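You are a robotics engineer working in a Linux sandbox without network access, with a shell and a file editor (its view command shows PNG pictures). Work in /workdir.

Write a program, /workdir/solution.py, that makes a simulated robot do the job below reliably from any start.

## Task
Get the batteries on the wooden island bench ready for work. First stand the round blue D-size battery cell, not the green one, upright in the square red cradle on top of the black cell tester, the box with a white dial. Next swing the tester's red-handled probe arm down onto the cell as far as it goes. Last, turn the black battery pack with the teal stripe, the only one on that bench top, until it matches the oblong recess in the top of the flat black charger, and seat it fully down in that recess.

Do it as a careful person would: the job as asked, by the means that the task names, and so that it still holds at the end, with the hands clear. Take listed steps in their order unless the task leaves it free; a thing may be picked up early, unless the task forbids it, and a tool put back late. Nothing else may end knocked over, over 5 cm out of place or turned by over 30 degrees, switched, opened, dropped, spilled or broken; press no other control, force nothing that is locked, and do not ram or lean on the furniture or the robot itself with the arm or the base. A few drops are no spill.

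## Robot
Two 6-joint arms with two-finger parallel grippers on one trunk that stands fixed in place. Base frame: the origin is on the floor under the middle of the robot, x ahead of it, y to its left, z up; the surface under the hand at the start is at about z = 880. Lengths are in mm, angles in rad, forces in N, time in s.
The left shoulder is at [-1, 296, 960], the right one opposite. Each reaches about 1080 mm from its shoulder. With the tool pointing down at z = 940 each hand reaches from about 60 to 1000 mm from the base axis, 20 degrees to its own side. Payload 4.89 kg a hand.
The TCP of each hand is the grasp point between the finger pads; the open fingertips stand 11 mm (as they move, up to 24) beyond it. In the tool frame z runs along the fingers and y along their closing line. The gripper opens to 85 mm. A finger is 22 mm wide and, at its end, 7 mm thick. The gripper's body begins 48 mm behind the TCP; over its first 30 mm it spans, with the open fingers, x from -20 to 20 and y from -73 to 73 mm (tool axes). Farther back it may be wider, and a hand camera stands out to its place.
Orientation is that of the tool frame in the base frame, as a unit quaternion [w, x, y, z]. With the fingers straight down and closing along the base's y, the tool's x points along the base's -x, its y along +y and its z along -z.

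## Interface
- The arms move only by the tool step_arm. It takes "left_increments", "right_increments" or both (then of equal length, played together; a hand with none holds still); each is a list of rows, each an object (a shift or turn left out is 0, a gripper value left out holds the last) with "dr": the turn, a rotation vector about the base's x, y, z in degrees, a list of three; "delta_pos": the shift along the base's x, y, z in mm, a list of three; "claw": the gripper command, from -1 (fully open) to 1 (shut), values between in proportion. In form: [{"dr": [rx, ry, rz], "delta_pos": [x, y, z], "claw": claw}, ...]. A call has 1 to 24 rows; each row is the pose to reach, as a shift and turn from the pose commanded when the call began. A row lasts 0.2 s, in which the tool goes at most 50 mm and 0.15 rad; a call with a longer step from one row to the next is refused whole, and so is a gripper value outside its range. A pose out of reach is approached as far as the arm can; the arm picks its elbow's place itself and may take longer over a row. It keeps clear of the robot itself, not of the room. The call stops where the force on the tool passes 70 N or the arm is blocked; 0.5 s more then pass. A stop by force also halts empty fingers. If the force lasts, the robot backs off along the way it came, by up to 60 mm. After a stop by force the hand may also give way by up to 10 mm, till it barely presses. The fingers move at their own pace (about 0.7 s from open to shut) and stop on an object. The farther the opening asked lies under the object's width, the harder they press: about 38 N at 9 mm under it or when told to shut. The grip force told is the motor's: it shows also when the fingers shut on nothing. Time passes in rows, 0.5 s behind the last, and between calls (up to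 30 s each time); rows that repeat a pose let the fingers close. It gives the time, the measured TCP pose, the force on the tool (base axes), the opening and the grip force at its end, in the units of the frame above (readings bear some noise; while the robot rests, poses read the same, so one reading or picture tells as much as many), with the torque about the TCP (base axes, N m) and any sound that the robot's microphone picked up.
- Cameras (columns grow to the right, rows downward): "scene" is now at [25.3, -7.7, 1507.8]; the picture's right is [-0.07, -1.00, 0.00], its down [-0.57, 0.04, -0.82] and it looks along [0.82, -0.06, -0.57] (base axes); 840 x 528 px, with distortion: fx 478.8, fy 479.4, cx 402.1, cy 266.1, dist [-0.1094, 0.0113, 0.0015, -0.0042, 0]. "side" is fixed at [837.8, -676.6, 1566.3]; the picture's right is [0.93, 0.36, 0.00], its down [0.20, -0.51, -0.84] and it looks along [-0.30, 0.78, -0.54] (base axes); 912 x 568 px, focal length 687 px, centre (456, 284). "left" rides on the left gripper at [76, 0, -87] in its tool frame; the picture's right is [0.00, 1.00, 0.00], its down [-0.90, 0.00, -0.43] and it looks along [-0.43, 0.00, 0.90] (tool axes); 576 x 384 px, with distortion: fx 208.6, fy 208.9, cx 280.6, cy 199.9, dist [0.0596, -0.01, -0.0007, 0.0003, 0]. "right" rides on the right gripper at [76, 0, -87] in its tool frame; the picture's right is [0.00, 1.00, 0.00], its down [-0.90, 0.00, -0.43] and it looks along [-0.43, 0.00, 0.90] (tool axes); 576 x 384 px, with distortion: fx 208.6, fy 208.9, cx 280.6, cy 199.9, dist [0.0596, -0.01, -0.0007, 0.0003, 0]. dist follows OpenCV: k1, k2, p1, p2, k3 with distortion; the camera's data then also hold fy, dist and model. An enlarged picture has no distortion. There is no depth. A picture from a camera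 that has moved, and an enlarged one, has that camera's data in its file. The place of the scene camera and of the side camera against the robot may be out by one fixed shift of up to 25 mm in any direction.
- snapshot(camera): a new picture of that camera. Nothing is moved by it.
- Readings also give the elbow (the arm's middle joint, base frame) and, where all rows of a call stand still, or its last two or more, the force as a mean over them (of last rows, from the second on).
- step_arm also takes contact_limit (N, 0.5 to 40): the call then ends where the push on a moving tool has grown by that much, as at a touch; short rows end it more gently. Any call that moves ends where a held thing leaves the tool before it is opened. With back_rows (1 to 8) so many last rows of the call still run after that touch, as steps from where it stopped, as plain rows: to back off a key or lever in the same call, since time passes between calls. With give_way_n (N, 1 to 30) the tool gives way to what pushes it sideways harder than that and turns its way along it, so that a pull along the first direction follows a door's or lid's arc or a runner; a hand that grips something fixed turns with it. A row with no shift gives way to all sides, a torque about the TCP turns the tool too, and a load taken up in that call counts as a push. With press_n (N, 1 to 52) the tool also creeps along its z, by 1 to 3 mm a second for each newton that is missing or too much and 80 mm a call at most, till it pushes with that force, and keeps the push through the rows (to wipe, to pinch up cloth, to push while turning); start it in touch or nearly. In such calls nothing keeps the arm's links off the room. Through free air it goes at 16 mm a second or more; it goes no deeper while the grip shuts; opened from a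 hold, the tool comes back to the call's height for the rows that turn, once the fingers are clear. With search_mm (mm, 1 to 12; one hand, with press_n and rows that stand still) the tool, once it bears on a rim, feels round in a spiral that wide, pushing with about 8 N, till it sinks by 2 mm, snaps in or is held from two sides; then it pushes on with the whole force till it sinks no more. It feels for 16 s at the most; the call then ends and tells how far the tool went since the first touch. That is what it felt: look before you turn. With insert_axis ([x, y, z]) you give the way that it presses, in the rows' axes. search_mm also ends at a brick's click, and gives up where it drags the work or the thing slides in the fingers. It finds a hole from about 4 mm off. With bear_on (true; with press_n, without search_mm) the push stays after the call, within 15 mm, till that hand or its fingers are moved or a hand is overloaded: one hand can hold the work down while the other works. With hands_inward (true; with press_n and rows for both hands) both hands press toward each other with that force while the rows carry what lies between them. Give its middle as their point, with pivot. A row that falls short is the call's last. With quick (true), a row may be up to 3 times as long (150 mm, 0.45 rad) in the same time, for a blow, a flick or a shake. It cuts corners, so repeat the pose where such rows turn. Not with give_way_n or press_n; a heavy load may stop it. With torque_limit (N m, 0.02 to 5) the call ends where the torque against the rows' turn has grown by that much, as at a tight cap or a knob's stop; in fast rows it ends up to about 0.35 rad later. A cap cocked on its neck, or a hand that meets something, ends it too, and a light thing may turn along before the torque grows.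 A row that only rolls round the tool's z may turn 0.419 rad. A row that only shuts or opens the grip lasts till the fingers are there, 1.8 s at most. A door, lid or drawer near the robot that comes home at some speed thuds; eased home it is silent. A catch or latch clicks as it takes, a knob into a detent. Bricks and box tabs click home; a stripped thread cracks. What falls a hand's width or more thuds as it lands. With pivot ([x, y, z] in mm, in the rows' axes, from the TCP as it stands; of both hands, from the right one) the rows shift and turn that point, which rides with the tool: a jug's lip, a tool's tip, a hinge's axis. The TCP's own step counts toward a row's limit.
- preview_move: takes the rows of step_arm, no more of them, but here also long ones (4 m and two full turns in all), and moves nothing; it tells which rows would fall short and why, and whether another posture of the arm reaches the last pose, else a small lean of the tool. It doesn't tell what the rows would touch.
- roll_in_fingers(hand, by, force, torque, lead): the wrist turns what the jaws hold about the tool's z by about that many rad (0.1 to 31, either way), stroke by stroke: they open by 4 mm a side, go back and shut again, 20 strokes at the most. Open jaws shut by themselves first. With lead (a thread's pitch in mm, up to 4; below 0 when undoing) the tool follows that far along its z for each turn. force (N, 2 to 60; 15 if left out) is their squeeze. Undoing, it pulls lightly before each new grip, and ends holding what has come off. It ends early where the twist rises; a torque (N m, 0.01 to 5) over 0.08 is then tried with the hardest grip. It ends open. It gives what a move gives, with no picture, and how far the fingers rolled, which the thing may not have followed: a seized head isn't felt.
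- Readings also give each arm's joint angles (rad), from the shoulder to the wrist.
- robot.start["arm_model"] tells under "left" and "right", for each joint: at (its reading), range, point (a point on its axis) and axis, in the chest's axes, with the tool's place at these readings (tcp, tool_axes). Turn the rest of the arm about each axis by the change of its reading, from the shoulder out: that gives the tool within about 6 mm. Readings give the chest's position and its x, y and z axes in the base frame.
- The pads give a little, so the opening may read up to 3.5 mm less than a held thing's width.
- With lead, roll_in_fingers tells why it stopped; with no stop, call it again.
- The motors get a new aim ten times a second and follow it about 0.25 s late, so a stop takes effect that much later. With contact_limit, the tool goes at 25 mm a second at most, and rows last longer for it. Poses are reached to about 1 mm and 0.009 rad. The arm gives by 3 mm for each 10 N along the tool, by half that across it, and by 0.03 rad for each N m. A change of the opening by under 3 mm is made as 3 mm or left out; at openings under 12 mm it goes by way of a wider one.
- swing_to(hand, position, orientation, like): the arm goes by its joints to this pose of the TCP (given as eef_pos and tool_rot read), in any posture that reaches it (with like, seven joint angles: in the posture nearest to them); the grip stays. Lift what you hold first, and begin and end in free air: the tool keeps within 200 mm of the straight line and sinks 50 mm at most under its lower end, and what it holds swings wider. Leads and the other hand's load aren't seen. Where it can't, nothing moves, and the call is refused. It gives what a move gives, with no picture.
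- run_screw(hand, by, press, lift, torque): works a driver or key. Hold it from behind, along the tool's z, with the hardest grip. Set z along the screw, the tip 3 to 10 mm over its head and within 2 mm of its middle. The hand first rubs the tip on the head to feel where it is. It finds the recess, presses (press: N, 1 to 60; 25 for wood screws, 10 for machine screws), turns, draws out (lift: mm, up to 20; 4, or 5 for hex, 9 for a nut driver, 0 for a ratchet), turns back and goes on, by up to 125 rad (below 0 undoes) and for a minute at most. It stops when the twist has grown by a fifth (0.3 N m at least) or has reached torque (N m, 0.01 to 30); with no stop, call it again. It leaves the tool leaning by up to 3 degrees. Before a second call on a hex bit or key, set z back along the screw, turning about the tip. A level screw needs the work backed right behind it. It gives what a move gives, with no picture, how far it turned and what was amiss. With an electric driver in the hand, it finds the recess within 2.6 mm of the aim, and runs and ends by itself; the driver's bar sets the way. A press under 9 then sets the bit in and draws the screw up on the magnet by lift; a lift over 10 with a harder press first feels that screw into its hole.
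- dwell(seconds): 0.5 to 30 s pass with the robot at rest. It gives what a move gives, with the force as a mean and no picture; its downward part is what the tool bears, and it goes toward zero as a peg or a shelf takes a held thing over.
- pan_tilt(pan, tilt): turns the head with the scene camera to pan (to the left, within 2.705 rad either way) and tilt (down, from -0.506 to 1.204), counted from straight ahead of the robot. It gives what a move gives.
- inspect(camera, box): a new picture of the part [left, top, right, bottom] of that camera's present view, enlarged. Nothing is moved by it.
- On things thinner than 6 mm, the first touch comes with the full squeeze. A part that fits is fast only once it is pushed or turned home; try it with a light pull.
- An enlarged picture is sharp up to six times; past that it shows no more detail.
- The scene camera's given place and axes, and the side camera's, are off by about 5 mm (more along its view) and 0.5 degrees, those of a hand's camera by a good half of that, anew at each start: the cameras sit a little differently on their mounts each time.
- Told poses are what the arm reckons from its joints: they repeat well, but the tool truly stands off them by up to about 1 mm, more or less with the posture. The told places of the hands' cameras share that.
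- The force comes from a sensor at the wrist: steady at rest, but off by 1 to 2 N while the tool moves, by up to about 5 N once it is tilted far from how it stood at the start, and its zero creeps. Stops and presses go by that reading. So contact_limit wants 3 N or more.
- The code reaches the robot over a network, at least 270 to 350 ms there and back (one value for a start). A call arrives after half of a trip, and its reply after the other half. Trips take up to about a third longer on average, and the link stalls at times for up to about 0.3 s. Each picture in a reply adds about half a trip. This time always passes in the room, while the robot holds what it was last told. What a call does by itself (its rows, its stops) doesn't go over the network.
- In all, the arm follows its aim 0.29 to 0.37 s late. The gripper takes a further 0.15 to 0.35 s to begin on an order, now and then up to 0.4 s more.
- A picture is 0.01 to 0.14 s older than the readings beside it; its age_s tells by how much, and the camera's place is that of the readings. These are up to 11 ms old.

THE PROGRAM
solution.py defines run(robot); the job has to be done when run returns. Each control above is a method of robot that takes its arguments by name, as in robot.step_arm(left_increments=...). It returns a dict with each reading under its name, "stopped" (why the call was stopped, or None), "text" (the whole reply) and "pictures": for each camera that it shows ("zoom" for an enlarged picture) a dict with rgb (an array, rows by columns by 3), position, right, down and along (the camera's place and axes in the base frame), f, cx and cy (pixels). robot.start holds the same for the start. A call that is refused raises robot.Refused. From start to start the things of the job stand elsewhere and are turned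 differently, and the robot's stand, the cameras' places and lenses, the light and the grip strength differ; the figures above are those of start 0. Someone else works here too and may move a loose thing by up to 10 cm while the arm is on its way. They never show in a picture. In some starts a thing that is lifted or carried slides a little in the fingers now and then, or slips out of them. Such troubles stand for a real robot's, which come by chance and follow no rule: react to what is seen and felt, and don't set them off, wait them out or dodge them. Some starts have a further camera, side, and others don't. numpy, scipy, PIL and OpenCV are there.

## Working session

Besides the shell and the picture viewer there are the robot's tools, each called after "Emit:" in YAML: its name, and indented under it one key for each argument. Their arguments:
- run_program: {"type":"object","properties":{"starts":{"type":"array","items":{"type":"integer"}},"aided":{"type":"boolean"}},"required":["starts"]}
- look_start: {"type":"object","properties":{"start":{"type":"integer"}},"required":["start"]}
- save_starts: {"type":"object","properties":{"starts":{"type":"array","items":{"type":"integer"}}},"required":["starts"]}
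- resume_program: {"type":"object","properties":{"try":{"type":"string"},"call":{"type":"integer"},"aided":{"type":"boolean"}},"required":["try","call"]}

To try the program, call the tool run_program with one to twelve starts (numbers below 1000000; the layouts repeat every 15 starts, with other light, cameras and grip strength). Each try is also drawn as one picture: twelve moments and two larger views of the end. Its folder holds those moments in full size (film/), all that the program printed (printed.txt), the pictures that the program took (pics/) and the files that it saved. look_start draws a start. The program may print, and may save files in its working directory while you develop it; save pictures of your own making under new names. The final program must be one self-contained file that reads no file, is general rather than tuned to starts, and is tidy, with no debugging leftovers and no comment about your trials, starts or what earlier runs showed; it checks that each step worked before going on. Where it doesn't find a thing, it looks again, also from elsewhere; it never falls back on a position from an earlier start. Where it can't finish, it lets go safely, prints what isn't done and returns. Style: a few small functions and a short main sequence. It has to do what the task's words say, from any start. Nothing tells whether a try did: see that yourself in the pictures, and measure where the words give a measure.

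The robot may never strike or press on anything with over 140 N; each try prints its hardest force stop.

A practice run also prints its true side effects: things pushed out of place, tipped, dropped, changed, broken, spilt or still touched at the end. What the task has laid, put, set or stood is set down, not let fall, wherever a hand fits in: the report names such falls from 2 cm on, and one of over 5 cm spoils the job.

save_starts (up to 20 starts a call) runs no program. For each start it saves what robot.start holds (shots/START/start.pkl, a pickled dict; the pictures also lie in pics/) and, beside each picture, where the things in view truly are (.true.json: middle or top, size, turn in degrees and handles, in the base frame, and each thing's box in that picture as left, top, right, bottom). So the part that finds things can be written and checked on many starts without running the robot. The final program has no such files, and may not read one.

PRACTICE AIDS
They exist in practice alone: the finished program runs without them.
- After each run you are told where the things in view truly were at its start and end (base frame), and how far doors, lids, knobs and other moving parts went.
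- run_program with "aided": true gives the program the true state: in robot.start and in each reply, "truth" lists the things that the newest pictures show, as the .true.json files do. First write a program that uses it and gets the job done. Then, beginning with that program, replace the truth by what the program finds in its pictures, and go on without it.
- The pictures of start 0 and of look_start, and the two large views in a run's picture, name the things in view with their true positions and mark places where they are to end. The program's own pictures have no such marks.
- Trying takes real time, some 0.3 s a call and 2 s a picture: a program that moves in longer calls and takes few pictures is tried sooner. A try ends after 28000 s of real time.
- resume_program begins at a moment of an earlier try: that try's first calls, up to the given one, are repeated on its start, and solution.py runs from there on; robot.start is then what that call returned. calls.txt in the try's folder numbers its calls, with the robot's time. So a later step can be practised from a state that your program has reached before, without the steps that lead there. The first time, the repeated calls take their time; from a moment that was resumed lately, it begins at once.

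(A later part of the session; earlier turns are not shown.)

```bash
cd /workdir; for s in 114 144 117 103; do echo $s; grep -E '#.*(set_down:\w+ |rests_in)' runs/021_start$s/log.txt | awk '{print $1,substr($3,10),"met",$6,$11,"tilt",$15,"true",$NF}' | paste - - -; done; grep -B8 -A1 'RAISE.*left' runs/021_start144/log.txt | cut -c1-170
```

```text
114
67.8 cell/set_down:cell met 0.69 1000.4 tilt 2.2) true 5	74.3 cell/set_down:cell met 0.55 984.4 tilt 1.1) true 0	83.0 cell/rests_in:cell met 0.75 984.6 tilt 1.3) true 0
150.0 pack/set_down:pack met 0.90 957.3 tilt 0.6) true 1	156.2 pack/set_down:pack met 0.90 957.6 tilt 0.7) true 1	163.3 pack/set_down:pack met 0.91 957.8 tilt 0.5) true 0
169.6 pack/set_down:pack met 0.90 957.5 tilt 0.5) true 0	176.2 pack/set_down:pack met 0.92 945.7 tilt 0.6) true 0	184.2 pack/rests_in:pack met 0.90 945.5 tilt 1.0) true 0
144
67.8 cell/set_down:cell met 0.70 1000.2 tilt 1.7) true 3	73.9 cell/set_down:cell met 0.68 1000.3 tilt 0.4) true 0	80.4 cell/set_down:cell met 0.58 984.3 tilt 0.8) true 0
89.4 cell/rests_in:cell met 0.80 984.5 tilt 1.2) true 0	177.8 pack/set_down:pack met 0.78 951.7 tilt 4.7) true 7	184.0 pack/set_down:pack met 0.87 951.1 tilt 4.8) true 7
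190.4 pack/set_down:pack met 0.87 951.4 tilt 4.9) true 7	196.7 pack/set_down:pack met 0.86 957.4 tilt 1.9) true 0	203.1 pack/set_down:pack met 0.84 951.3 tilt 4.8) true 7
258.5 pack/set_down:pack met 0.91 951.8 tilt 5.7) true 7	265.5 pack/set_down:pack met 0.91 945.7 tilt 0.4) true 0	273.4 pack/rests_in:pack met 0.91 945.7 tilt 0.4) true 0
117
67.3 cell/set_down:cell met 0.73 1000.4 tilt 0.3) true 1	73.7 cell/set_down:cell met 0.51 984.5 tilt 0.4) true 1	82.3 cell/rests_in:cell met 0.76 984.4 tilt 1.4) true 0
153.3 pack/set_down:pack met 0.90 957.0 tilt 0.7) true 1	159.4 pack/set_down:pack met 0.90 957.6 tilt 0.2) true 0	165.5 pack/set_down:pack met 0.91 957.6 tilt 0.4) true 0
171.8 pack/set_down:pack met 0.90 957.2 tilt 0.5) true 0	178.3 pack/set_down:pack met 0.90 945.6 tilt 0.2) true 0	186.3 pack/rests_in:pack met 0.92 945.3 tilt 0.4) true 0
103
66.9 cell/set_down:cell met 0.54 1001.1 tilt 0.3) true 0	72.5 cell/set_down:cell met 0.56 1001.3 tilt 0.3) true 0	79.6 cell/set_down:cell met 0.46 984.9 tilt 0.4) true 1
88.1 cell/rests_in:cell met 0.76 984.9 tilt 1.5) true 0	149.4 pack/set_down:pack met 0.80 952.1 tilt 5.6) true 7	156.0 pack/set_down:pack met 0.90 946.3 tilt 0.4) true 0
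163.7 pack/rests_in:pack met 0.92 946.2 tilt 0.7) true 0		
 126.0   #28 transfer:pack/locate:pack white met 0.96 cov 0.81 (576.4 -89.3 906.0 yaw 28.4 tilt 0.0) moved 7.9 err [ 0.4 -1.3  0. ] tilt 0
 126.0  room [0.3, 0.7, 0.2, 0.0, 0.4] took 0
 131.2   #29 transfer:pack/pick:pack white met 0.93 cov 0.85 (576.8 -89.3 905.6 yaw 28.7 tilt 0.8) moved 0.5 err [ 0.8 -1.3 -0.4] tilt 0
 131.2   arm None [576.8, -89.7, 916.2] [0.7, 0.3, -0.3] 84.7 []
 136.0   #30 transfer:pack/pick:pack white met 0.91 cov 0.72 (577.3 -89.2 905.9 yaw 28.7 tilt 0.6) moved 0.7 err [ 1.3 -1.2 -0.1] tilt 0
 138.8   #31 transfer:pack/pick:pack white met 0.90 cov 0.69 (578.3 -90.2 905.9 yaw 29.0 tilt 0.8) moved 1.4 err [ 1.3 -0.2 -0.1] tilt 0
 141.3   #32 transfer:pack/carry:pack white met 0.91 cov 0.71 (578.0 -90.4 985.5 yaw 28.8 tilt 0.5) moved 0.3 err [ 1.  -0.4 -0.5] tilt 0
 141.3   arm stopped in row 6 (right hand): the held thing left the tool; the commanded pose is now the measured one [629.2, 30.5, 996.6] [1.0, 0.2, -0.4] 19.7 []
 144.2   RAISE carry:pack stopped in row 6 (right hand): the held thing left the tool; the commanded pose is now the measured one
 144.2  PRINT Starting over: stopped in row 6 (right hand): the held thing left the tool; the commanded pose is now the measured one
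```

```bash
cd /workdir && cat dev/sol.py
```

```text
"""Stand the blue cell in the tester, lower the probe onto it and seat the pack in its charger.

Poses are 4 x 4 matrices in the base frame; lengths are in mm and angles in degrees.
"""
from collections import namedtuple
from contextlib import suppress
from itertools import cycle

import cv2
import numpy as np
from numpy.linalg import inv, norm
from scipy.ndimage import map_coordinates, maximum_filter1d
from scipy.optimize import least_squares
from scipy.spatial.transform import Rotation

BENCH = 880                          # height of the bench top
CLUTTER = BENCH + 95                 # top of the things that stand on it, save the raised probe
ARM_AXIS = np.array([60, -420])      # the upright axis about which the right arm swings
OPEN = 85                            # widest gap between the fingers


class Mishap(Exception):
    """Something went wrong that another attempt may put right."""


class Failure(Exception):
    """The job cannot go on."""


# ---------------------------------------------------------------- geometry

def shift(x, y, z):
    pose = np.eye(4)
    pose[:3, 3] = x, y, z
    return pose


def turn(x, y, z):
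    pose = np.eye(4)
    pose[:3, :3] = cv2.Rodrigues(np.radians([x, y, z]))[0]
    return pose


def place(pose):
    return pose[:3, 3]


def nudge(by, pose=np.eye(4)):
    """A pose shifted along the base axes and turned on the spot about them."""
    return shift(*place(pose) + by[:3]) @ turn(*by[3:]) @ shift(*-place(pose)) @ pose


def at_height(height, pose):
    return shift(0, 0, height - pose[2, 3]) @ pose


def rotation(pose):
    return Rotation.from_matrix(pose[:3, :3]).as_rotvec(degrees=True)


def apply(pose, points):
    return points @ pose[:3, :3].T + place(pose)


def leaning(angle):
    """The tool pointing down and leaning towards x, with its camera behind it."""
    return turn(0, 180 - angle, 0)


def outward(point):
    """An upright frame at a point whose x leads away from the arm's axis."""
    x, y = point[:2] - ARM_AXIS
    return shift(*point) @ turn(0, 0, np.degrees(np.arctan2(y, x)))


def outwardness(pose, direction):
    """How nearly a direction in a pose's frame leads away from the arm's axis, from -1 to 1."""
    return pose[:3, :3] @ direction @ outward(place(pose))[:3, 0]


def toppled(pose):
    return pose[2, 2] < 0.7


def facing_out(pose):
    """Of the two poses of an oblong thing, the one whose x, or z if it is toppled, leads away from the arm."""
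    length, half_turn = ((0, 0, 1), turn(180, 0, 0)) if toppled(pose) else ((1, 0, 0), turn(0, 0, 180))
    return pose if outwardness(pose, length) > 0 else pose @ half_turn


# ---------------------------------------------------------------- what the things look like

def block(x, y, low, high):
    return np.array([(a, b, z) for a in (-x, x) for b in (-y, y) for z in (low, high)], float)


def rod(radius, low, high):
    angles = np.linspace(0, 2 * np.pi, 32, endpoint=False)
    return np.array([(radius * np.cos(a), radius * np.sin(a), z) for a in angles for z in (low, high)])


def stances(heights, yaws, pitch=0):
    """For each height over the bench, the poses that a thing may have there."""
    return [[shift(0, 0, BENCH + height) @ turn(0, 0, yaw) @ turn(0, pitch, 0) for yaw in yaws] for height in heights]


# A part is a convex shape of one colour; a flat one shows only from the side that it faces.
Part = namedtuple("Part", "colour points faces", defaults=[None])
# A thing is sought by its first part, in the given stances, confirmed by its signs and measured by all its parts.
Thing = namedtuple("Thing", "name parts signs stances width height", defaults=[None, None])

HINGE = shift(41, 0, 62)             # the probe's hinge, from the floor of the cradle
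HANDLE = Part("red", rod(6.25, 64, 125))
CELL_BODY = Part("blue", np.vstack([rod(16.7, -28.5, 26.5), rod(15, -30, 28)]))
CELL_FOOT = Part("blue", rod(6, -30, -29))
STRIPE = [Part("teal", apply(turn(0, 0, yaw), block(0, half, 3.5, 13) + (out, 0, 0)), turn(0, 0, yaw)[:3, 0])
          for yaw, out, half in ((0, 53.3, 34), (90, 34.7, 52.6), (180, 53.3, 34), (270, 34.7, 52.6))]

CRADLE = Thing("the tester's cradle", [Part("red", block(25.5, 25.5, 1.2, 15.5))],
               [[Part("red", apply(HINGE, HANDLE.points))]], stances([75], range(0, 360, 5)))
RECESS = Thing("the charger's recess", [Part("gold", block(11, 14.5, 0.2, 0.3))],
               [[Part("black", block(60, 45, 0, 1))]], stances([40], range(0, 180, 10)))
CELL = Thing("the blue cell", [CELL_BODY, Part("steel", rod(4.7, 29.5, 30), (0, 0, 1))],
             [[CELL_BODY]], stances([30, 70, 105], [0]) + stances([16.5, 60, 100], range(0, 180, 10), 90), 33, 60)
PACK = Thing("the battery pack", [Part("white", block(3.1, 22.8, 26, 26.1))] + STRIPE,
             [[Part("black", block(48, 30, 25, 26))], STRIPE],
             stances([26, 66], range(0, 180, 5)) + stances([48], range(0, 360, 10), 28), 70, 52)

HUES = {"red": (335, 14, 0.33, 60), "blue": (195, 265, 0.15, 30),        # first and last hue, least saturation
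        "teal": (125, 190, 0.2, 45), "wood": (14, 70, 0.2, 70)}          # and least brightness
MARKS = {"gold": (36, 5, 70), "white": (5, 16, 45)}    # bright on dark: greatest width, gap bridged, least contrast
TINTS = {"red": (1, -2, 1), "blue": (-1, 0, 1), "teal": (-1, 2, -1), "gold": (2, 0, -1), "steel": (1, 0, -1)}

# How far a pose may be off along and about the base axes.
ROUGH, ASKEW, FLAT = (15, 15, 0, 0, 0, 6), (10, 10, 8, 9, 9, 6), (5, 5, 0, 0, 0, 3)
LOOSE, GRIPPED = (5, 5, 5, 3, 3, 3), (2.5, 2.5, 8, 1.5, 1.5, 1)
NUDGES = np.random.default_rng(0).normal(size=(3000, 6))


# ---------------------------------------------------------------- seeing

def camera_pose(picture):
    pose = np.eye(4)
    pose[:3] = np.transpose([picture[key] for key in ("right", "down", "along", "position")])
    return pose


class View:
    """An undistorted picture of the surroundings of a target point, with its camera's pose."""

    def __init__(self, picture, target, correction=np.eye(4)):
        self.rgb = cv2.GaussianBlur(picture["rgb"].astype(np.float32), (0, 0), 0.7)
        self.focal, self.centre = picture["f"], np.array([picture["cx"], picture["cy"]])
        self.camera = camera_pose(picture) @ correction
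        self.scale = self.focal / apply(inv(self.camera), target)[2]
        self.masks = {}

    def project(self, points):
        seen = apply(inv(self.camera), points)
        return self.centre + self.focal * seen[..., :2] / seen[..., 2:]

    def on_level(self, pixel, height):
        ray = self.camera[:3, :3] @ np.append(pixel - self.centre, self.focal)
        return place(self.camera) + ray * (height - self.camera[2, 3]) / ray[2]

    def square(self, size):
        return np.ones((int(size * self.scale + 1) | 1,) * 2, np.uint8)

    def disc(self, size):
        half = len(self.square(size)) // 2
        return np.uint8(np.hypot(*np.ogrid[-half:half + 1, -half:half + 1]) < half + 0.5)

    def mask(self, colour):
        if colour not in self.masks:
            hue, saturation, value = cv2.split(cv2.cvtColor(self.rgb, cv2.COLOR_RGB2HSV))
            if colour in HUES:
                first, last, palest, darkest = HUES[colour]
                found = ((hue - first) % 360 < (last - first) % 360) & (saturation > palest) & (value > darkest)
                if colour == "wood":
                    found |= (saturation <= palest) & (value > 245)      # overexposed
            elif colour in MARKS:
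                width, gap, contrast = MARKS[colour]
                above = cv2.morphologyEx(self.tint("gold"), cv2.MORPH_TOPHAT, self.square(width))
                found = above > np.maximum(cv2.dilate(above, self.square(4)) / 2, contrast)
                found = cv2.morphologyEx(found.astype(np.uint8), cv2.MORPH_CLOSE, self.disc(gap))
            else:
                found = (saturation < 0.3) & (value < 190) | (value < 60)
            self.masks[colour] = found.astype(np.uint8)
        return self.masks[colour]

    def tint(self, colour):
        """A grey picture that is bright where the colour is."""
        if colour in TINTS:
            return self.rgb @ np.float32(TINTS[colour])
        return cv2.GaussianBlur(self.mask(colour) * np.float32(100), (0, 0), 1)

    def showing(self, parts, pose):
        eye = apply(inv(pose), place(self.camera))
        return [part for part in parts
                if part.faces is None or np.dot(part.faces, eye - part.points[0]) > 0.2 * norm(eye)]

    def outline(self, part, pose):
        """The corners of a part's outline, in the thing's frame and in the picture."""
        pixels = self.project(apply(pose, part.points)).astype(np.float32)
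        corners = cv2.convexHull(pixels, returnPoints=False)[:, 0]
        return part.points[corners], pixels[corners]

    def cover(self, parts, pose):
        """The share of some like-coloured parts that does show that colour."""
        inside = np.zeros(self.rgb.shape[:2], np.uint8)
        for part in self.showing(parts, pose):
            cv2.fillConvexPoly(inside, np.rint(self.outline(part, pose)[1]).astype(np.int32), 1)
        return cv2.mean(self.mask(parts[0].colour), inside)[0]

    def profiles(self, part, pose, steps):
        """Points along a part's outline, their normals and how its tint drops at steps along each normal."""
        corners, pixels = self.outline(part, pose)
        sides = np.roll(pixels, -1, axis=0) - pixels
        lengths = norm(sides, axis=1)
        index = np.interp(np.arange(0.5, lengths.sum() - 0.5, self.scale),
                          np.append(0, lengths.cumsum()), np.arange(len(sides) + 1))
        side, share = index.astype(int), index[:, None] % 1
        points = corners[side] * (1 - share) + np.roll(corners, -1, axis=0)[side] * share
        normals = sides[side] @ [[0, -1], [1, 0]] / lengths[side, None]
        lines = self.project(apply(pose, points))[:, None] + steps[:, None] * normals[:, None]
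        level = map_coordinates(self.tint(part.colour), [lines[..., 1], lines[..., 0]], order=1, cval=np.nan)
        return points, normals, np.nan_to_num(level[:, :-6] - level[:, 6:])

    def edges(self, parts, pose, slack, within):
        """Match outlines to colour edges: all together by trying nudges, then each point by itself."""
        far = int(2 * (2 * max(slack) + within) * self.scale) + 6
        steps = np.arange(-far, far + 1) / 2
        profiles = [self.profiles(part, pose, steps) for part in self.showing(parts, pose)]
        points, normals, drop = map(np.concatenate, zip(*profiles))
        steps, pixels = steps[3:-3], self.project(apply(pose, points))
        slopes = [((self.project(apply(nudge(unit, pose), points)) - pixels) * normals).sum(axis=1)
                  for unit in np.eye(6)]
        offsets = (NUDGES * slack @ slopes).clip(steps[0], steps[-1])
        votes = maximum_filter1d(drop.clip(15, 45), int(2 * within * self.scale) | 1)
        votes = votes[np.arange(len(points)), np.rint(2 * (offsets - steps[0])).astype(int)].sum(axis=1)
        expected = offsets[np.argmax(votes - 100 * (NUDGES ** 2).sum(axis=1))]
        near = abs(steps - expected[:, None]) <= within * self.scale + 0.5
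        peaks = drop * (near & (drop >= maximum_filter1d(drop, 3)))
        pixels += steps[peaks.argmax(axis=1), None] * normals
        hit = peaks.max(axis=1) > 25
        return points[hit], normals[hit], pixels[hit], hit.mean()


def middle(polygon):
    moments = cv2.moments(polygon)
    return np.array([moments["m10"], moments["m01"]]) / max(moments["m00"], 1e-6)


def match(view, thing, patch, stance):
    """Slide a stance under a coloured patch of the picture; gives how well it explains the patch, and the pose."""
    part = thing.parts[0]
    level = apply(stance, part.points.mean(axis=0))[2]
    target = view.on_level(middle(patch), level)
    if target[0] < 200 or target[1] > 400 or not 330 < norm(target[:2] - ARM_AXIS) < 1050:
        return 0, stance
    pose = shift(*target[:2], 0) @ stance
    pose = shift(*target - view.on_level(middle(view.outline(part, pose)[1]), level)) @ pose
    outline = view.outline(part, pose)[1]
    shared = cv2.intersectConvexConvex(patch, outline)[0]
    score = shared / (cv2.contourArea(patch) + cv2.contourArea(outline) - shared)
    for sign in thing.signs:
        score *= view.cover(sign, pose) if score > 0.2 else 0
    return score, pose


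def spot(view, thing):
    """Rough poses of a thing in a picture, the likeliest first."""
    found = []
    for contour in cv2.findContours(view.mask(thing.parts[0].colour), cv2.RETR_LIST, cv2.CHAIN_APPROX_SIMPLE)[0]:
        patch = cv2.convexHull(contour).astype(np.float32)
        if 60 < cv2.contourArea(patch) / view.scale ** 2 < 8000:
            found += [max((match(view, thing, patch, stance) for stance in level), key=lambda m: m[0])
                      for level in thing.stances]
    return [pose for score, pose in sorted(found, key=lambda m: -m[0])[:5] if score > 0.15]


def fit(views, parts, pose, slack, mount_slack=0):
    """Adjust a pose, and the camera's mount if that has slack, till the parts' outlines lie on colour edges.

    Gives the share of the outlines that met an edge, the pose and the mount's correction.
    """
    def posed(view, change):
        camera = view.camera @ nudge(change[6:] * mount_slack)
        return view.camera @ inv(camera) @ nudge(change[:6] * slack, pose)

    def misfit(change, edges, limit):
        gaps = [((view.project(apply(posed(view, change), points)) - pixels) * normals).sum(axis=1) / view.scale
                for view, (points, normals, pixels, _) in zip(views, edges)]
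        return np.append(limit * np.tanh(np.concatenate(gaps) / limit), 1.5 * change)

    change = np.zeros(12)
    for search, within in ((1, 2.5), (0.3, 1.5), (0, 1.5), (0, 1)):
        edges = [view.edges(parts, posed(view, change), np.multiply(search, slack), within) for view in views]
        change = least_squares(misfit, change, args=(edges, within), ftol=1e-4).x
    met = np.mean([share for *_, share in edges])
    return met, nudge(change[:6] * slack, pose), nudge(change[6:] * mount_slack)


def recognise(views, parts, guesses, slack, least):
    """The best of some guesses, refined, or None if none has the right outline and colour."""
    fits = [fit(views, parts, guess, slack)[:2] for guess in guesses]
    fits = [(met, pose) for met, pose in fits if met >= least and views[-1].cover(parts[:1], pose) > 0.25]
    return max(fits, key=lambda f: f[0])[1] if fits else None


# ---------------------------------------------------------------- the robot

class Worker:
    """The right arm with its hand camera, and the head."""

    def __init__(self, robot):
        self.robot, self.reply = robot, robot.start
        self.lens = robot.start["pictures"]["right"]
        self.mount = inv(self.pose) @ camera_pose(self.lens)
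        self.correction = np.eye(4)
        self.bearings = cycle((0, 15, -15))
< truncated lines 323-405 >
...t) for tilt in (0.68, 1.0) for pan in (-0.1, -0.6, 0.4)]


def survey(worker):
    """Note from the head roughly where everything is."""
    worker.clear_left_arm()
    view = worker.scan(*HEAD_POSES[0])
    for thing in (CRADLE, RECESS, CELL, PACK):
        worker.last_seen[thing.name] = spot(view, thing)


def guesses(worker, thing):
    """Where to look for a thing: where it last was, where the head sees it, then all over the bench."""
    yield from worker.last_seen[thing.name]
    for head_pose in HEAD_POSES:
        yield from spot(worker.scan(*head_pose), thing)
    for x, y in ((550, -300), (550, 0), (750, 150), (800, -100), (800, -400)):
        yield shift(x, y, 0) @ thing.stances[0][0]


def locate(worker, thing):
    """Find a thing with the hand camera, a loose one also from straight above; gives its pose and the pictures."""
    loose = thing is CELL or thing is PACK
    for guess in guesses(worker, thing):
        with suppress(Mishap):
            views = [worker.overlook(place(guess), 170 if loose else 280)]
            rough = spot(views[0], thing) + [guess]
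            if loose:
                views.append(worker.overlook(place(rough[0]), back=-30))
                rough += spot(views[1], thing)[:2]
            for slack in (ROUGH, ASKEW) if loose else (ROUGH,):
                pose = recognise(views, thing.parts, rough, slack, 0.58)
                if pose is not None:
                    worker.last_seen[thing.name] = [pose]
                    return (pose if thing is CRADLE else facing_out(pose)), views
    raise Failure(f"{thing.name} is nowhere to be seen")


def calibrate(worker):
    """Find how the hand camera sits on its mount, from the charger's contacts seen from several sides."""
    for _ in range(3):
        recess, views = locate(worker, RECESS)[0], []
        for roll, distance, aside in ((0, 200, 0), (-100, 110, 0), (0, 85, 50), (100, 110, 0)):
            above = outward(place(recess)) @ shift(0, aside, 0) @ leaning(20)
            worker.move(above @ turn(0, 0, roll) @ shift(0, 0, -distance))
            views.append(worker.look(place(recess), 32))
        met, recess, correction = fit(views, RECESS.parts, recess, (8, 8, 1, 0, 0, 4), (4, 4, 5, 0.4, 0.4, 0.4))
        if met > 0.7:
            worker.correction, worker.last_seen[RECESS.name] = correction, [recess]
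            return
    raise Failure("the hand camera could not be checked against the charger")


def measure(worker, holder):
    """The exact pose of the cradle or the recess, with x leading to its back."""
    for _ in range(3):
        pose = locate(worker, holder)[0]
        worker.move(pose @ shift(-40, 0, 110) @ leaning(22))
        pose = recognise([worker.look(place(pose), 48)], holder.parts, [pose], FLAT, 0.6)
        if pose is not None:
            worker.last_seen[holder.name] = [pose]
            return pose
    raise Failure(f"{holder.name} could not be measured")


def confirm(worker, thing, pose, slack, least=0.35):
    """Measure from close by a thing that should be about at a pose."""
    view = worker.look(place(pose), 0.6 * (thing.width + thing.height))
    pose = recognise([view], thing.parts, [pose], slack, least)
    if pose is None:
        raise Mishap(f"{thing.name} is not where it should be")
    worker.last_seen[thing.name] = [pose]
    return pose


# ---------------------------------------------------------------- grasping

# A way to take a thing: its pose, the tool's pose in its frame, and the gap to come down with.
Grasp = namedtuple("Grasp", "pose tool gap")

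# Points round the hand in the tool's frame: (out from the pad, z) beside a finger, and (x, y, z) at body and camera.
FINGER = (2, 8), (8, 8), (2, -7), (8, -7), (15, -7), (22, -12), (29, -12), (32, -32), (42, -37)
BODY = [(x, y, z) for x, z in ((-30, -50), (30, -50), (-45, -85), (70, -60), (100, -70)) for y in (-30, 0, 30)]


def grasps(thing, pose, holder):
    """The ways of taking a thing from which it can go into its holder, the best first."""
    if thing is PACK:
        return [Grasp(pose, shift(along, 0, 11) @ leaning(15), OPEN) for along in (0, -10, 10, -20, 20)]
    if toppled(pose):
        return [Grasp(pose, shift(-11, 0, 17) @ leaning(55), 56)]
    pose = pose @ turn(0, 0, rotation(inv(pose) @ holder)[2])
    yaws = sorted(range(-90, 61, 10), key=abs) if pose[2, 3] < CLUTTER else [0]
    lean = 22 + max(0, rotation(inv(holder) @ pose)[1])
    return [Grasp(pose @ turn(0, 0, yaw), shift(0, 0, 13) @ leaning(lean), 56) for yaw in yaws]


def crowding(views, grasp):
    """Count the points round the hand that no picture shows over bare wood, low ones more than high ones."""
    fingers = [(x, side * (grasp.gap / 2 + out), z) for x in (-20, -7, 7, 20) for side in (-1, 1) for out, z in FINGER]
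    points = apply(grasp.pose @ grasp.tool, np.array(fingers + BODY))
    bare = [map_coordinates(view.mask("wood"), view.project(points).T[::-1], order=0) for view in views]
    return np.interp(points[:, 2], (BENCH + 40, BENCH + 85), (1, 0)) @ ~np.any(bare, axis=0)


def roomiest(worker, views, choices):
    """The grasp with the most room, if possible not one that was blocked before."""
    def cost(rank, grasp):
        offsets = [inv(tool) @ grasp.pose @ grasp.tool for tool in worker.blocked]
        tried = sum(norm(place(offset)) < 7 and norm(rotation(offset)) < 25 for offset in offsets)
        return crowding(views, grasp) + 20 * tried + 2 * rank / len(choices)

    return min(enumerate(choices), key=lambda ranked: cost(*ranked))[1]


def pick(worker, thing, grasp):
    """Centre the hand over a thing, come down and grasp it; gives its pose in the tool's frame."""
    pose, tool, gap = grasp
    hover = max((pose @ tool)[2, 3] + 55, CLUTTER + 20)
    worker.move(at_height(hover + 60, pose @ tool))
    worker.grip(gap)
    for _ in range(4):
        worker.move(at_height(hover, pose @ tool))
        before, pose = pose, confirm(worker, thing, pose, LOOSE)
        if norm(place(pose) - place(before)) < 3:
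            break
    else:
        raise Mishap(f"the hand could not be centred over {thing.name}")
    if worker.move(pose @ tool, contact_limit=6):
        worker.blocked.append(pose @ tool)
        raise Mishap(f"the fingers met something beside {thing.name}")
    before, pose = pose, confirm(worker, thing, pose, GRIPPED)
    if norm(place(pose) - place(before)) > 6:
        raise Mishap(f"{thing.name} was moved")
    worker.grip(0)
    worker.taken_at = worker.pose
    return in_hand(worker, thing, inv(worker.pose) @ pose)


def in_hand(worker, thing, held):
    """Check the grip and see how the thing sits in it now."""
    if not worker.holds():
        raise Mishap(f"{thing.name} is not in the fingers")
    return inv(worker.pose) @ confirm(worker, thing, worker.pose @ held, GRIPPED, least=0.2)


# ---------------------------------------------------------------- carrying and setting down

def route(origin, seat):
    """Poses that take a thing up, round the front of its holder and over its seat."""
    ahead, aside, _ = apply(inv(seat), place(origin))
    front = [seat @ shift(-min(160, abs(aside) / 2 + 40), 0, 0)] if np.hypot(ahead, aside) > 80 else []
    return [at_height(max(seat[2, 3], origin[2, 3]) + 40, pose) for pose in [origin] + front + [seat]]


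def carry(worker, thing, held, poses):
    for pose in poses:
        worker.move(pose @ inv(held), step=25)
        held = in_hand(worker, thing, held)
    return held


def seated(pose, seat):
    *aside, above = place(pose) - place(seat)
    return norm(aside) < 7 and abs(above) < 6 and pose[:3, 2] @ seat[:3, 2] > np.cos(np.radians(4))


def set_down(worker, thing, held, seat):
    """Lower a held thing, after a miss a little aside, and let go once it is fully down; tells whether it was."""
    for ahead, aside in ((0, 0), (2.5, 0), (-2.5, 0), (0, 2.5), (0, -2.5)):
        aim = seat @ shift(ahead, aside, 0) @ inv(held)
        worker.move(shift(0, 0, 30) @ aim)
        worker.move(shift(0, 0, -12) @ aim, contact_limit=12 if thing is PACK else 6)
        held = in_hand(worker, thing, held)
        if seated(worker.pose @ held, seat):
            worker.release()
            return True
        held = carry(worker, thing, held, [shift(0, 0, 30) @ worker.pose @ held])
    return False


def rests_in(worker, thing, seat):
    """Whether a thing sits level and fully down in its seat, seen from ahead and from a corner."""
    views = [worker.look(place(seat), 75)]
    corner = np.copysign(50, rotation(inv(seat) @ outward(place(seat)))[2])
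    worker.move(seat @ turn(0, 0, corner) @ shift(-60, 0, 120) @ leaning(20))
    views.append(worker.look(place(seat), 75))
    pose = recognise(views, thing.parts, [seat], LOOSE, 0.4)
    if thing is CELL and views[1].cover(CRADLE.parts, seat @ shift(0, 0, -CELL.height / 2)) < 0.3:
        return False
    return pose is not None and seated(pose, seat)


def lies_ready(views, pose, cradle):
    """Whether a toppled cell has its cap leading away from the arm, and room for the hand that will right it."""
    aligned = outwardness(pose, (0, 0, 1)) > 0.7 and views[0].cover([CELL_FOOT], pose) > 0.8
    return aligned and crowding(views, grasps(CELL, pose, cradle)[0]) < 3


def bare_spot(worker, cradle):
    """The pose for a lying cell where the bench before the tester is clearest."""
    spots = [at_height(BENCH + CELL.width / 2, outward(apply(cradle, (-ahead, aside, 0))))
             for ahead in (340, 310, 370, 280) for aside in (0, -50, 50, -100, 100)]
    view, room = worker.overlook(place(spots[0])), Part("wood", block(80, 70, -16, 0) + (30, 0, 0))
    return max(spots, key=lambda pose: view.cover([room], pose)) @ turn(0, 90, 0)


def lay_out(worker, views, pose, cradle):
    """Take a toppled cell by its sides or its ends and lay it in the open, its cap leading away from the arm."""
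    choices = [Grasp(pose @ turn(flip, 0, 0), shift(-10, 0, 0) @ leaning(90) @ turn(0, 0, roll), gap)
               for roll, gap in ((0, 56), (90, 80)) for flip in (0, 180)]
    choices = [grasp for grasp in choices if outwardness(grasp.pose @ grasp.tool, (-1, 0, 0)) > -0.7]
    goal, height = bare_spot(worker, cradle), max(pose[2, 3], BENCH + 60) + 35
    held = pick(worker, CELL, roomiest(worker, views, choices))
    held = carry(worker, CELL, held, [at_height(height, worker.pose @ held), at_height(height, goal)])
    if worker.look(place(worker.pose), 50).cover([CELL_FOOT], worker.pose @ held) < 0.8:
        goal = goal @ turn(-150, 0, 0)
    if not set_down(worker, CELL, held, goal):
        raise Mishap(f"{CELL.name} could not be laid down")


def let_go(worker):
    """Get the hand empty and clear, putting back first whatever it still holds."""
    with suppress(Mishap):
        if worker.holds():
            worker.rise(BENCH + 170)
            worker.move(at_height(BENCH + 170, worker.taken_at), step=25)
            worker.move(shift(0, 0, -10) @ worker.taken_at, contact_limit=6)
    with suppress(Mishap):
        worker.release()


def recover(worker, thing):
    """Let go, and note to look for a thing under the hand first."""
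    let_go(worker)
    worker.last_seen[thing.name].insert(0, shift(*place(worker.pose)[:2], 0) @ thing.stances[0][0])


def transfer(worker, thing, holder):
    """Bring a thing into its holder, starting over after a slip or a miss; gives the holder's pose."""
    floor = measure(worker, holder)
    for _ in range(15):
        try:
            pose, views = locate(worker, thing)
            if toppled(pose) and not lies_ready(views, pose, floor):
                lay_out(worker, views, pose, floor)
                continue
            seat = floor @ shift(0, 0, thing.height / 2)
            held = pick(worker, thing, roomiest(worker, views, grasps(thing, pose, floor)))
            held = carry(worker, thing, held, route(worker.pose @ held, seat))
            if set_down(worker, thing, held, seat) and rests_in(worker, thing, seat):
                return floor
            recover(worker, thing)
            floor = measure(worker, holder)
        except Mishap as mishap:
            print(f"Starting over: {mishap}")
            recover(worker, thing)
    raise Failure(f"{thing.name} would not go into {holder.name}")


# ---------------------------------------------------------------- the probe

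DOWN = 85                            # least swing of a probe that rests on the cell


def probe_angle(worker, cradle):
    """How far the probe is swung down from upright."""
    hinge = cradle @ HINGE
    swung = [hinge @ turn(0, -angle, 0) for angle in range(0, 91, 15)]
    worker.rise(BENCH + 200)
    worker.grip(OPEN)
    for bearing in (0, 25, -25):
        worker.move(cradle @ turn(0, 0, bearing) @ shift(-90, 0, 230) @ leaning(35))
        view = worker.look(apply(hinge, (-45, 0, 35)), 130)
        pose = recognise([view], [HANDLE], swung, (1.2, 1.2, 0.5, 5, 5, 0), 0.5)
        if pose is not None:
            return -rotation(inv(hinge) @ pose)[1]
    raise Failure("the probe's handle is not to be seen")


def pushing(cradle, angle):
    """The tool's pose with its shut fingertips on the back of the handle, swung down by an angle."""
    lean, radius = np.interp(angle, (30, 80), (45, 20)), np.interp(angle, (30, 80), (112, 95))
    tips = apply(HINGE @ turn(0, -angle, 0), (6.3, 0, radius))
    return cradle @ shift(*tips) @ leaning(lean) @ shift(-11, 0, -24)


def lower_probe(worker, cradle):
    """Push the probe down along its arc till it rests on the cell."""
    angle = probe_angle(worker, cradle)
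    for _ in range(3):
        behind = min(angle, DOWN) - 11
        worker.grip(0)
        worker.move(shift(0, 0, 30) @ pushing(cradle, behind))
        worker.move(pushing(cradle, behind), step=15)
        worker.follow([pushing(cradle, swung) for swung in np.arange(behind, 80, 4)])
        touched = worker.follow([pushing(cradle, swung) for swung in range(80, 99, 3)], contact_limit=5)
        worker.rise(worker.pose[2, 3] + 60)
        angle = probe_angle(worker, cradle)
        if touched and angle > DOWN:
            return
    raise Failure("the probe does not stay down on the cell")


# ---------------------------------------------------------------- the job

def run(robot):
    worker = Worker(robot)
    to_do = ["standing the blue cell in the cradle", "lowering the probe onto it",
             "seating the pack in the charger", "checking that the probe is still down"]
    try:
        survey(worker)
        calibrate(worker)
        cradle = transfer(worker, CELL, CRADLE)
        to_do.pop(0)
        lower_probe(worker, cradle)
        to_do.pop(0)
        transfer(worker, PACK, RECESS)
        to_do.pop(0)
        if probe_angle(worker, cradle) < DOWN:
            lower_probe(worker, cradle)
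    except (Failure, Mishap, robot.Refused) as trouble:
        print(f"Stopped, as {trouble}. Not done: {'; '.join(to_do)}.")
        let_go(worker)
    with suppress(Mishap):
        worker.rise(BENCH + 220)
```

```bash
cd /workdir && sed -n 315,410p dev/sol.py; cat dev/build.sh; cat dev/tail.py
```

```text
    def __init__(self, robot):
        self.robot, self.reply = robot, robot.start
        self.lens = robot.start["pictures"]["right"]
        self.mount = inv(self.pose) @ camera_pose(self.lens)
        self.correction = np.eye(4)
        self.bearings = cycle((0, 15, -15))
        self.last_seen, self.blocked, self.taken_at = {}, [], None

    @property
    def pose(self):
        pose = shift(*self.reply["right_eef_pos"])
        pose[:3, :3] = Rotation.from_quat(np.roll(self.reply["right_tool_rot"], -1)).as_matrix()
        return pose

    def follow(self, poses, **options):
        """Pass through closely spaced poses; tells whether a touch ended the move."""
        for first in range(0, len(poses), 24):
            start = self.pose
            rows = [{"delta_pos": (place(pose) - place(start)).tolist(), "dr": rotation(pose @ inv(start)).tolist()}
                    for pose in poses[first:first + 24]]
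            self.reply = self.robot.step_arm(right_increments=rows, **options)
            if self.reply["stopped"]:
                if "as much as was asked" in self.reply["stopped"]:
                    return True
                raise Mishap(self.reply["stopped"])
        if norm(place(self.pose) - place(poses[-1])) > 10:
            raise Mishap("a place is out of reach")
        return False

    def move(self, goal, step=45, **options):
        """Go straight to a pose, turning by way of the wrist's middle position."""
        neutral = outward(place(goal)) @ leaning(0)
        neutral[:3, 3] = 0
        start, end = (np.append(place(pose), rotation(pose @ inv(neutral))) for pose in (self.pose, goal))
        count = int(max(norm(end[:3] - start[:3]) / step, norm(end[3:] - start[3:]) / 7)) + 1
        return self.follow([nudge(by, neutral) for by in np.linspace(start, end, count + 1)[1:]], **options)

    def rise(self, height):
        if self.pose[2, 3] < height - 5:
            self.move(at_height(height, self.pose))

    def grip(self, gap):
        self.reply = self.robot.step_arm(right_increments=[{"claw": 1 - 2 * gap / OPEN}])

    def holds(self):
        return self.reply["right_finger_gap"] > 28 and self.reply["right_finger_force"] > 10

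    def release(self):
        """Let go and draw the fingers back."""
        if self.holds():
            self.grip(min(self.reply["right_finger_gap"] + 18, OPEN))
        self.move(self.pose @ shift(0, 0, -np.clip(BENCH + 200 - self.pose[2, 3], 0, 70)))
        self.grip(OPEN)

    def clear_left_arm(self):
        way = np.subtract((380, 330, 1300), self.reply["left_eef_pos"])
        shares = np.linspace(0, 1, int(norm(way) / 45) + 2)[1:]
        self.reply = self.robot.step_arm(left_increments=[{"delta_pos": (way * share).tolist()} for share in shares])

    def look(self, target, radius):
        """An enlarged picture from the hand of what lies within a radius of the target."""
        seen = apply(inv(self.pose @ self.mount), target)
        size = np.array(self.lens["rgb"].shape[1::-1])
        half = size / 2 * np.clip(2 * radius * self.lens["f"] / seen[2] / size[1], 1 / 6, 1)
        pixel = self.lens["f"] * seen[:2] / seen[2] + (self.lens["cx"], self.lens["cy"])
        pixel = pixel.clip(half, size - half)
        reply = self.robot.inspect(camera="right", box=[int(edge) for edge in (*pixel - half, *pixel + half)])
        return View(reply["pictures"]["zoom"], target, self.correction)

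    def overlook(self, target, radius=170, back=200):
        """Look at the surroundings of a point from high above the bench, each time from another side."""
        reach = norm(target[:2] - ARM_AXIS)
        side = outward(target) @ turn(0, 0, next(self.bearings))
        self.rise(BENCH + 170)
        self.move(at_height(BENCH + 300, side @ shift(np.clip(reach - back, 380, 800) - reach, 0, 0) @ leaning(15)))
        return self.look(target, radius)

    def scan(self, pan, tilt):
        """A picture from the head, with the hand out of the way."""
        self.rise(BENCH + 170)
        self.move(shift(380, -380, 1300) @ leaning(0))
        self.reply = self.robot.pan_tilt(pan=pan, tilt=tilt)
        picture = self.robot.inspect(camera="scene", box=[150, 99, 675, 429])["pictures"]["zoom"]
        return View(picture, np.add(picture["position"], np.multiply(picture["along"], 900)))


# ---------------------------------------------------------------- finding and measuring

HEAD_POSES = [(pan, tilt) for tilt in (0.68, 1.0) for pan in (-0.1, -0.6, 0.4)]


def survey(worker):
    """Note from the head roughly where everything is."""
    worker.clear_left_arm()
    view = worker.scan(*HEAD_POSES[0])
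cd /workdir; cat dev/sol.py dev/tail.py "$@" > solution.py; python -c "import solution"


# ======== development wrapper
import pickle as _pk, traceback as _tb
_LOG, _SHOTS, _T, _CTX = [], [], {}, []
_W = [None]
def _fmt(p):
    if p is None: return 'None'
    return '(%.1f %.1f %.1f yaw %.1f tilt %.1f)' % (*p[:3, 3], np.degrees(np.arctan2(p[1, 0], p[0, 0])), np.degrees(np.arccos(np.clip(p[2, 2], -1, 1))))
def _log(*a):
    t = _W[0].reply['clock'] if _W[0] else 0
    _LOG.append('%6.1f %s%s' % (t, ' ' * len(_CTX), ' '.join(str(x) for x in a)))
_print = print
def print(*a):
    _log('PRINT', *a); _print('%.0f' % _W[0].reply['clock'], *[str(x)[:150] for x in a])
class _Robot:
    def __init__(s, r):
        s._r = r; s.start = r.start; s.Refused = r.Refused
        if 'right' not in r.start['pictures']: s.start = dict(r.start, pictures=r.snapshot(camera='right')['pictures'])
        for t in r.start.get('truth', []): _T[t['name']] = t
    def __getattr__(s, name):
        f = getattr(s._r, name)
        def call(**kw):
            r = f(**kw)
            for t in r.get('truth', []) or []: _T[t['name']] = t
            if name == 'inspect':
                pic = dict(r['pictures']['zoom']); pic['png'] = cv2.imencode('.png', pic.pop('rgb'))[1]
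                w = _W[0]
                _SHOTS.append(dict(tag='/'.join(_CTX), cam=kw['camera'], pic=pic, pose=w.pose, corr=w.correction, gap=w.reply['right_finger_gap'], T=dict(_T), fits=[]))
            if name == 'step_arm' and (r['stopped'] or 'contact_limit' in kw or 'heard' in r['text']):
                _log('arm', r['stopped'], r['right_eef_pos'], r['right_wrist_force'], r['right_finger_gap'], [l for l in r['text'].split('\n') if 'heard' in l])
            return r
        return call
def _wrap(name):
    f = globals()[name]
    def g(*a, **k):
        th = [x.name.split()[-1] for x in a if isinstance(x, Thing)]
        _CTX.append(name + (':' + th[0] if th else ''))
        try: return f(*a, **k)
        except Exception as e:
            if not getattr(e, '_l', 0): _log('RAISE', _CTX[-1], e); e._l = 1
            raise
        finally: _CTX.pop()
    globals()[name] = g
for _n in 'survey calibrate locate measure pick carry set_down rests_in lay_out recover transfer probe_angle lower_probe'.split(): _wrap(_n)
_fit = fit
def fit(views, parts, pose, slack, *a):
    out = _fit(views, parts, pose, slack, *a)
    name = {'blue': 'blue d cell', 'white': 'battery pack', 'gold': 'charger dock', 'red': 'cell tester cradle'}[parts[0].colour]
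    err = ''
    if parts[0] is HANDLE: err = 'true %s' % _T.get('cell tester probe', {}).get('now')
    elif name in _T:
        t = _T[name]; err = 'err %s tilt %s' % (np.round(place(out[1]) - t.get('centre', t.get('top')), 1), t.get('tilt'))
    _log('#%d' % (len(_SHOTS) - 1), '/'.join(_CTX[-2:]), parts[0].colour, 'met %.2f cov %.2f' % (out[0], views[-1].cover(parts[:1], out[1])), _fmt(out[1]), 'moved %.1f' % norm(place(out[1]) - place(pose)), err)
    if a: _log('mount', np.round(place(out[2]), 1), np.round(rotation(out[2]), 2))
    _SHOTS[-1]['fits'].append(dict(parts=[tuple(p) for p in parts], guess=pose, slack=slack, met=out[0], pose=out[1]))
    return out
_roomiest = roomiest
def roomiest(worker, views, choices):
    g = _roomiest(worker, views, choices)
    _log('room', [round(float(crowding(views, c)), 1) for c in choices], 'took', [c is g for c in choices].index(True))
    return g
_View = View.__init__
def _vi(s, picture, target, *a):
    _View(s, picture, target, *a); _SHOTS[-1]['target'] = np.array(target)
View.__init__ = _vi
_Worker = Worker.__init__
def _wi(s, r): _W[0] = s; _Worker(s, r)
Worker.__init__ = _wi
_run = run
def run(robot):
    try: _run(_Robot(robot))
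    except Exception: _print(_tb.format_exc()[-600:]); _log(_tb.format_exc())
    finally:
        _log('end'); open('log.txt', 'w').write('\n'.join(_LOG) + '\n'); _pk.dump(_SHOTS, open('shots.pkl', 'wb'))
```

```bash
cd /workdir && cp dev/sol.py solution.py && python -c "import solution" && wc -l solution.py
```

```text
729 solution.py
```

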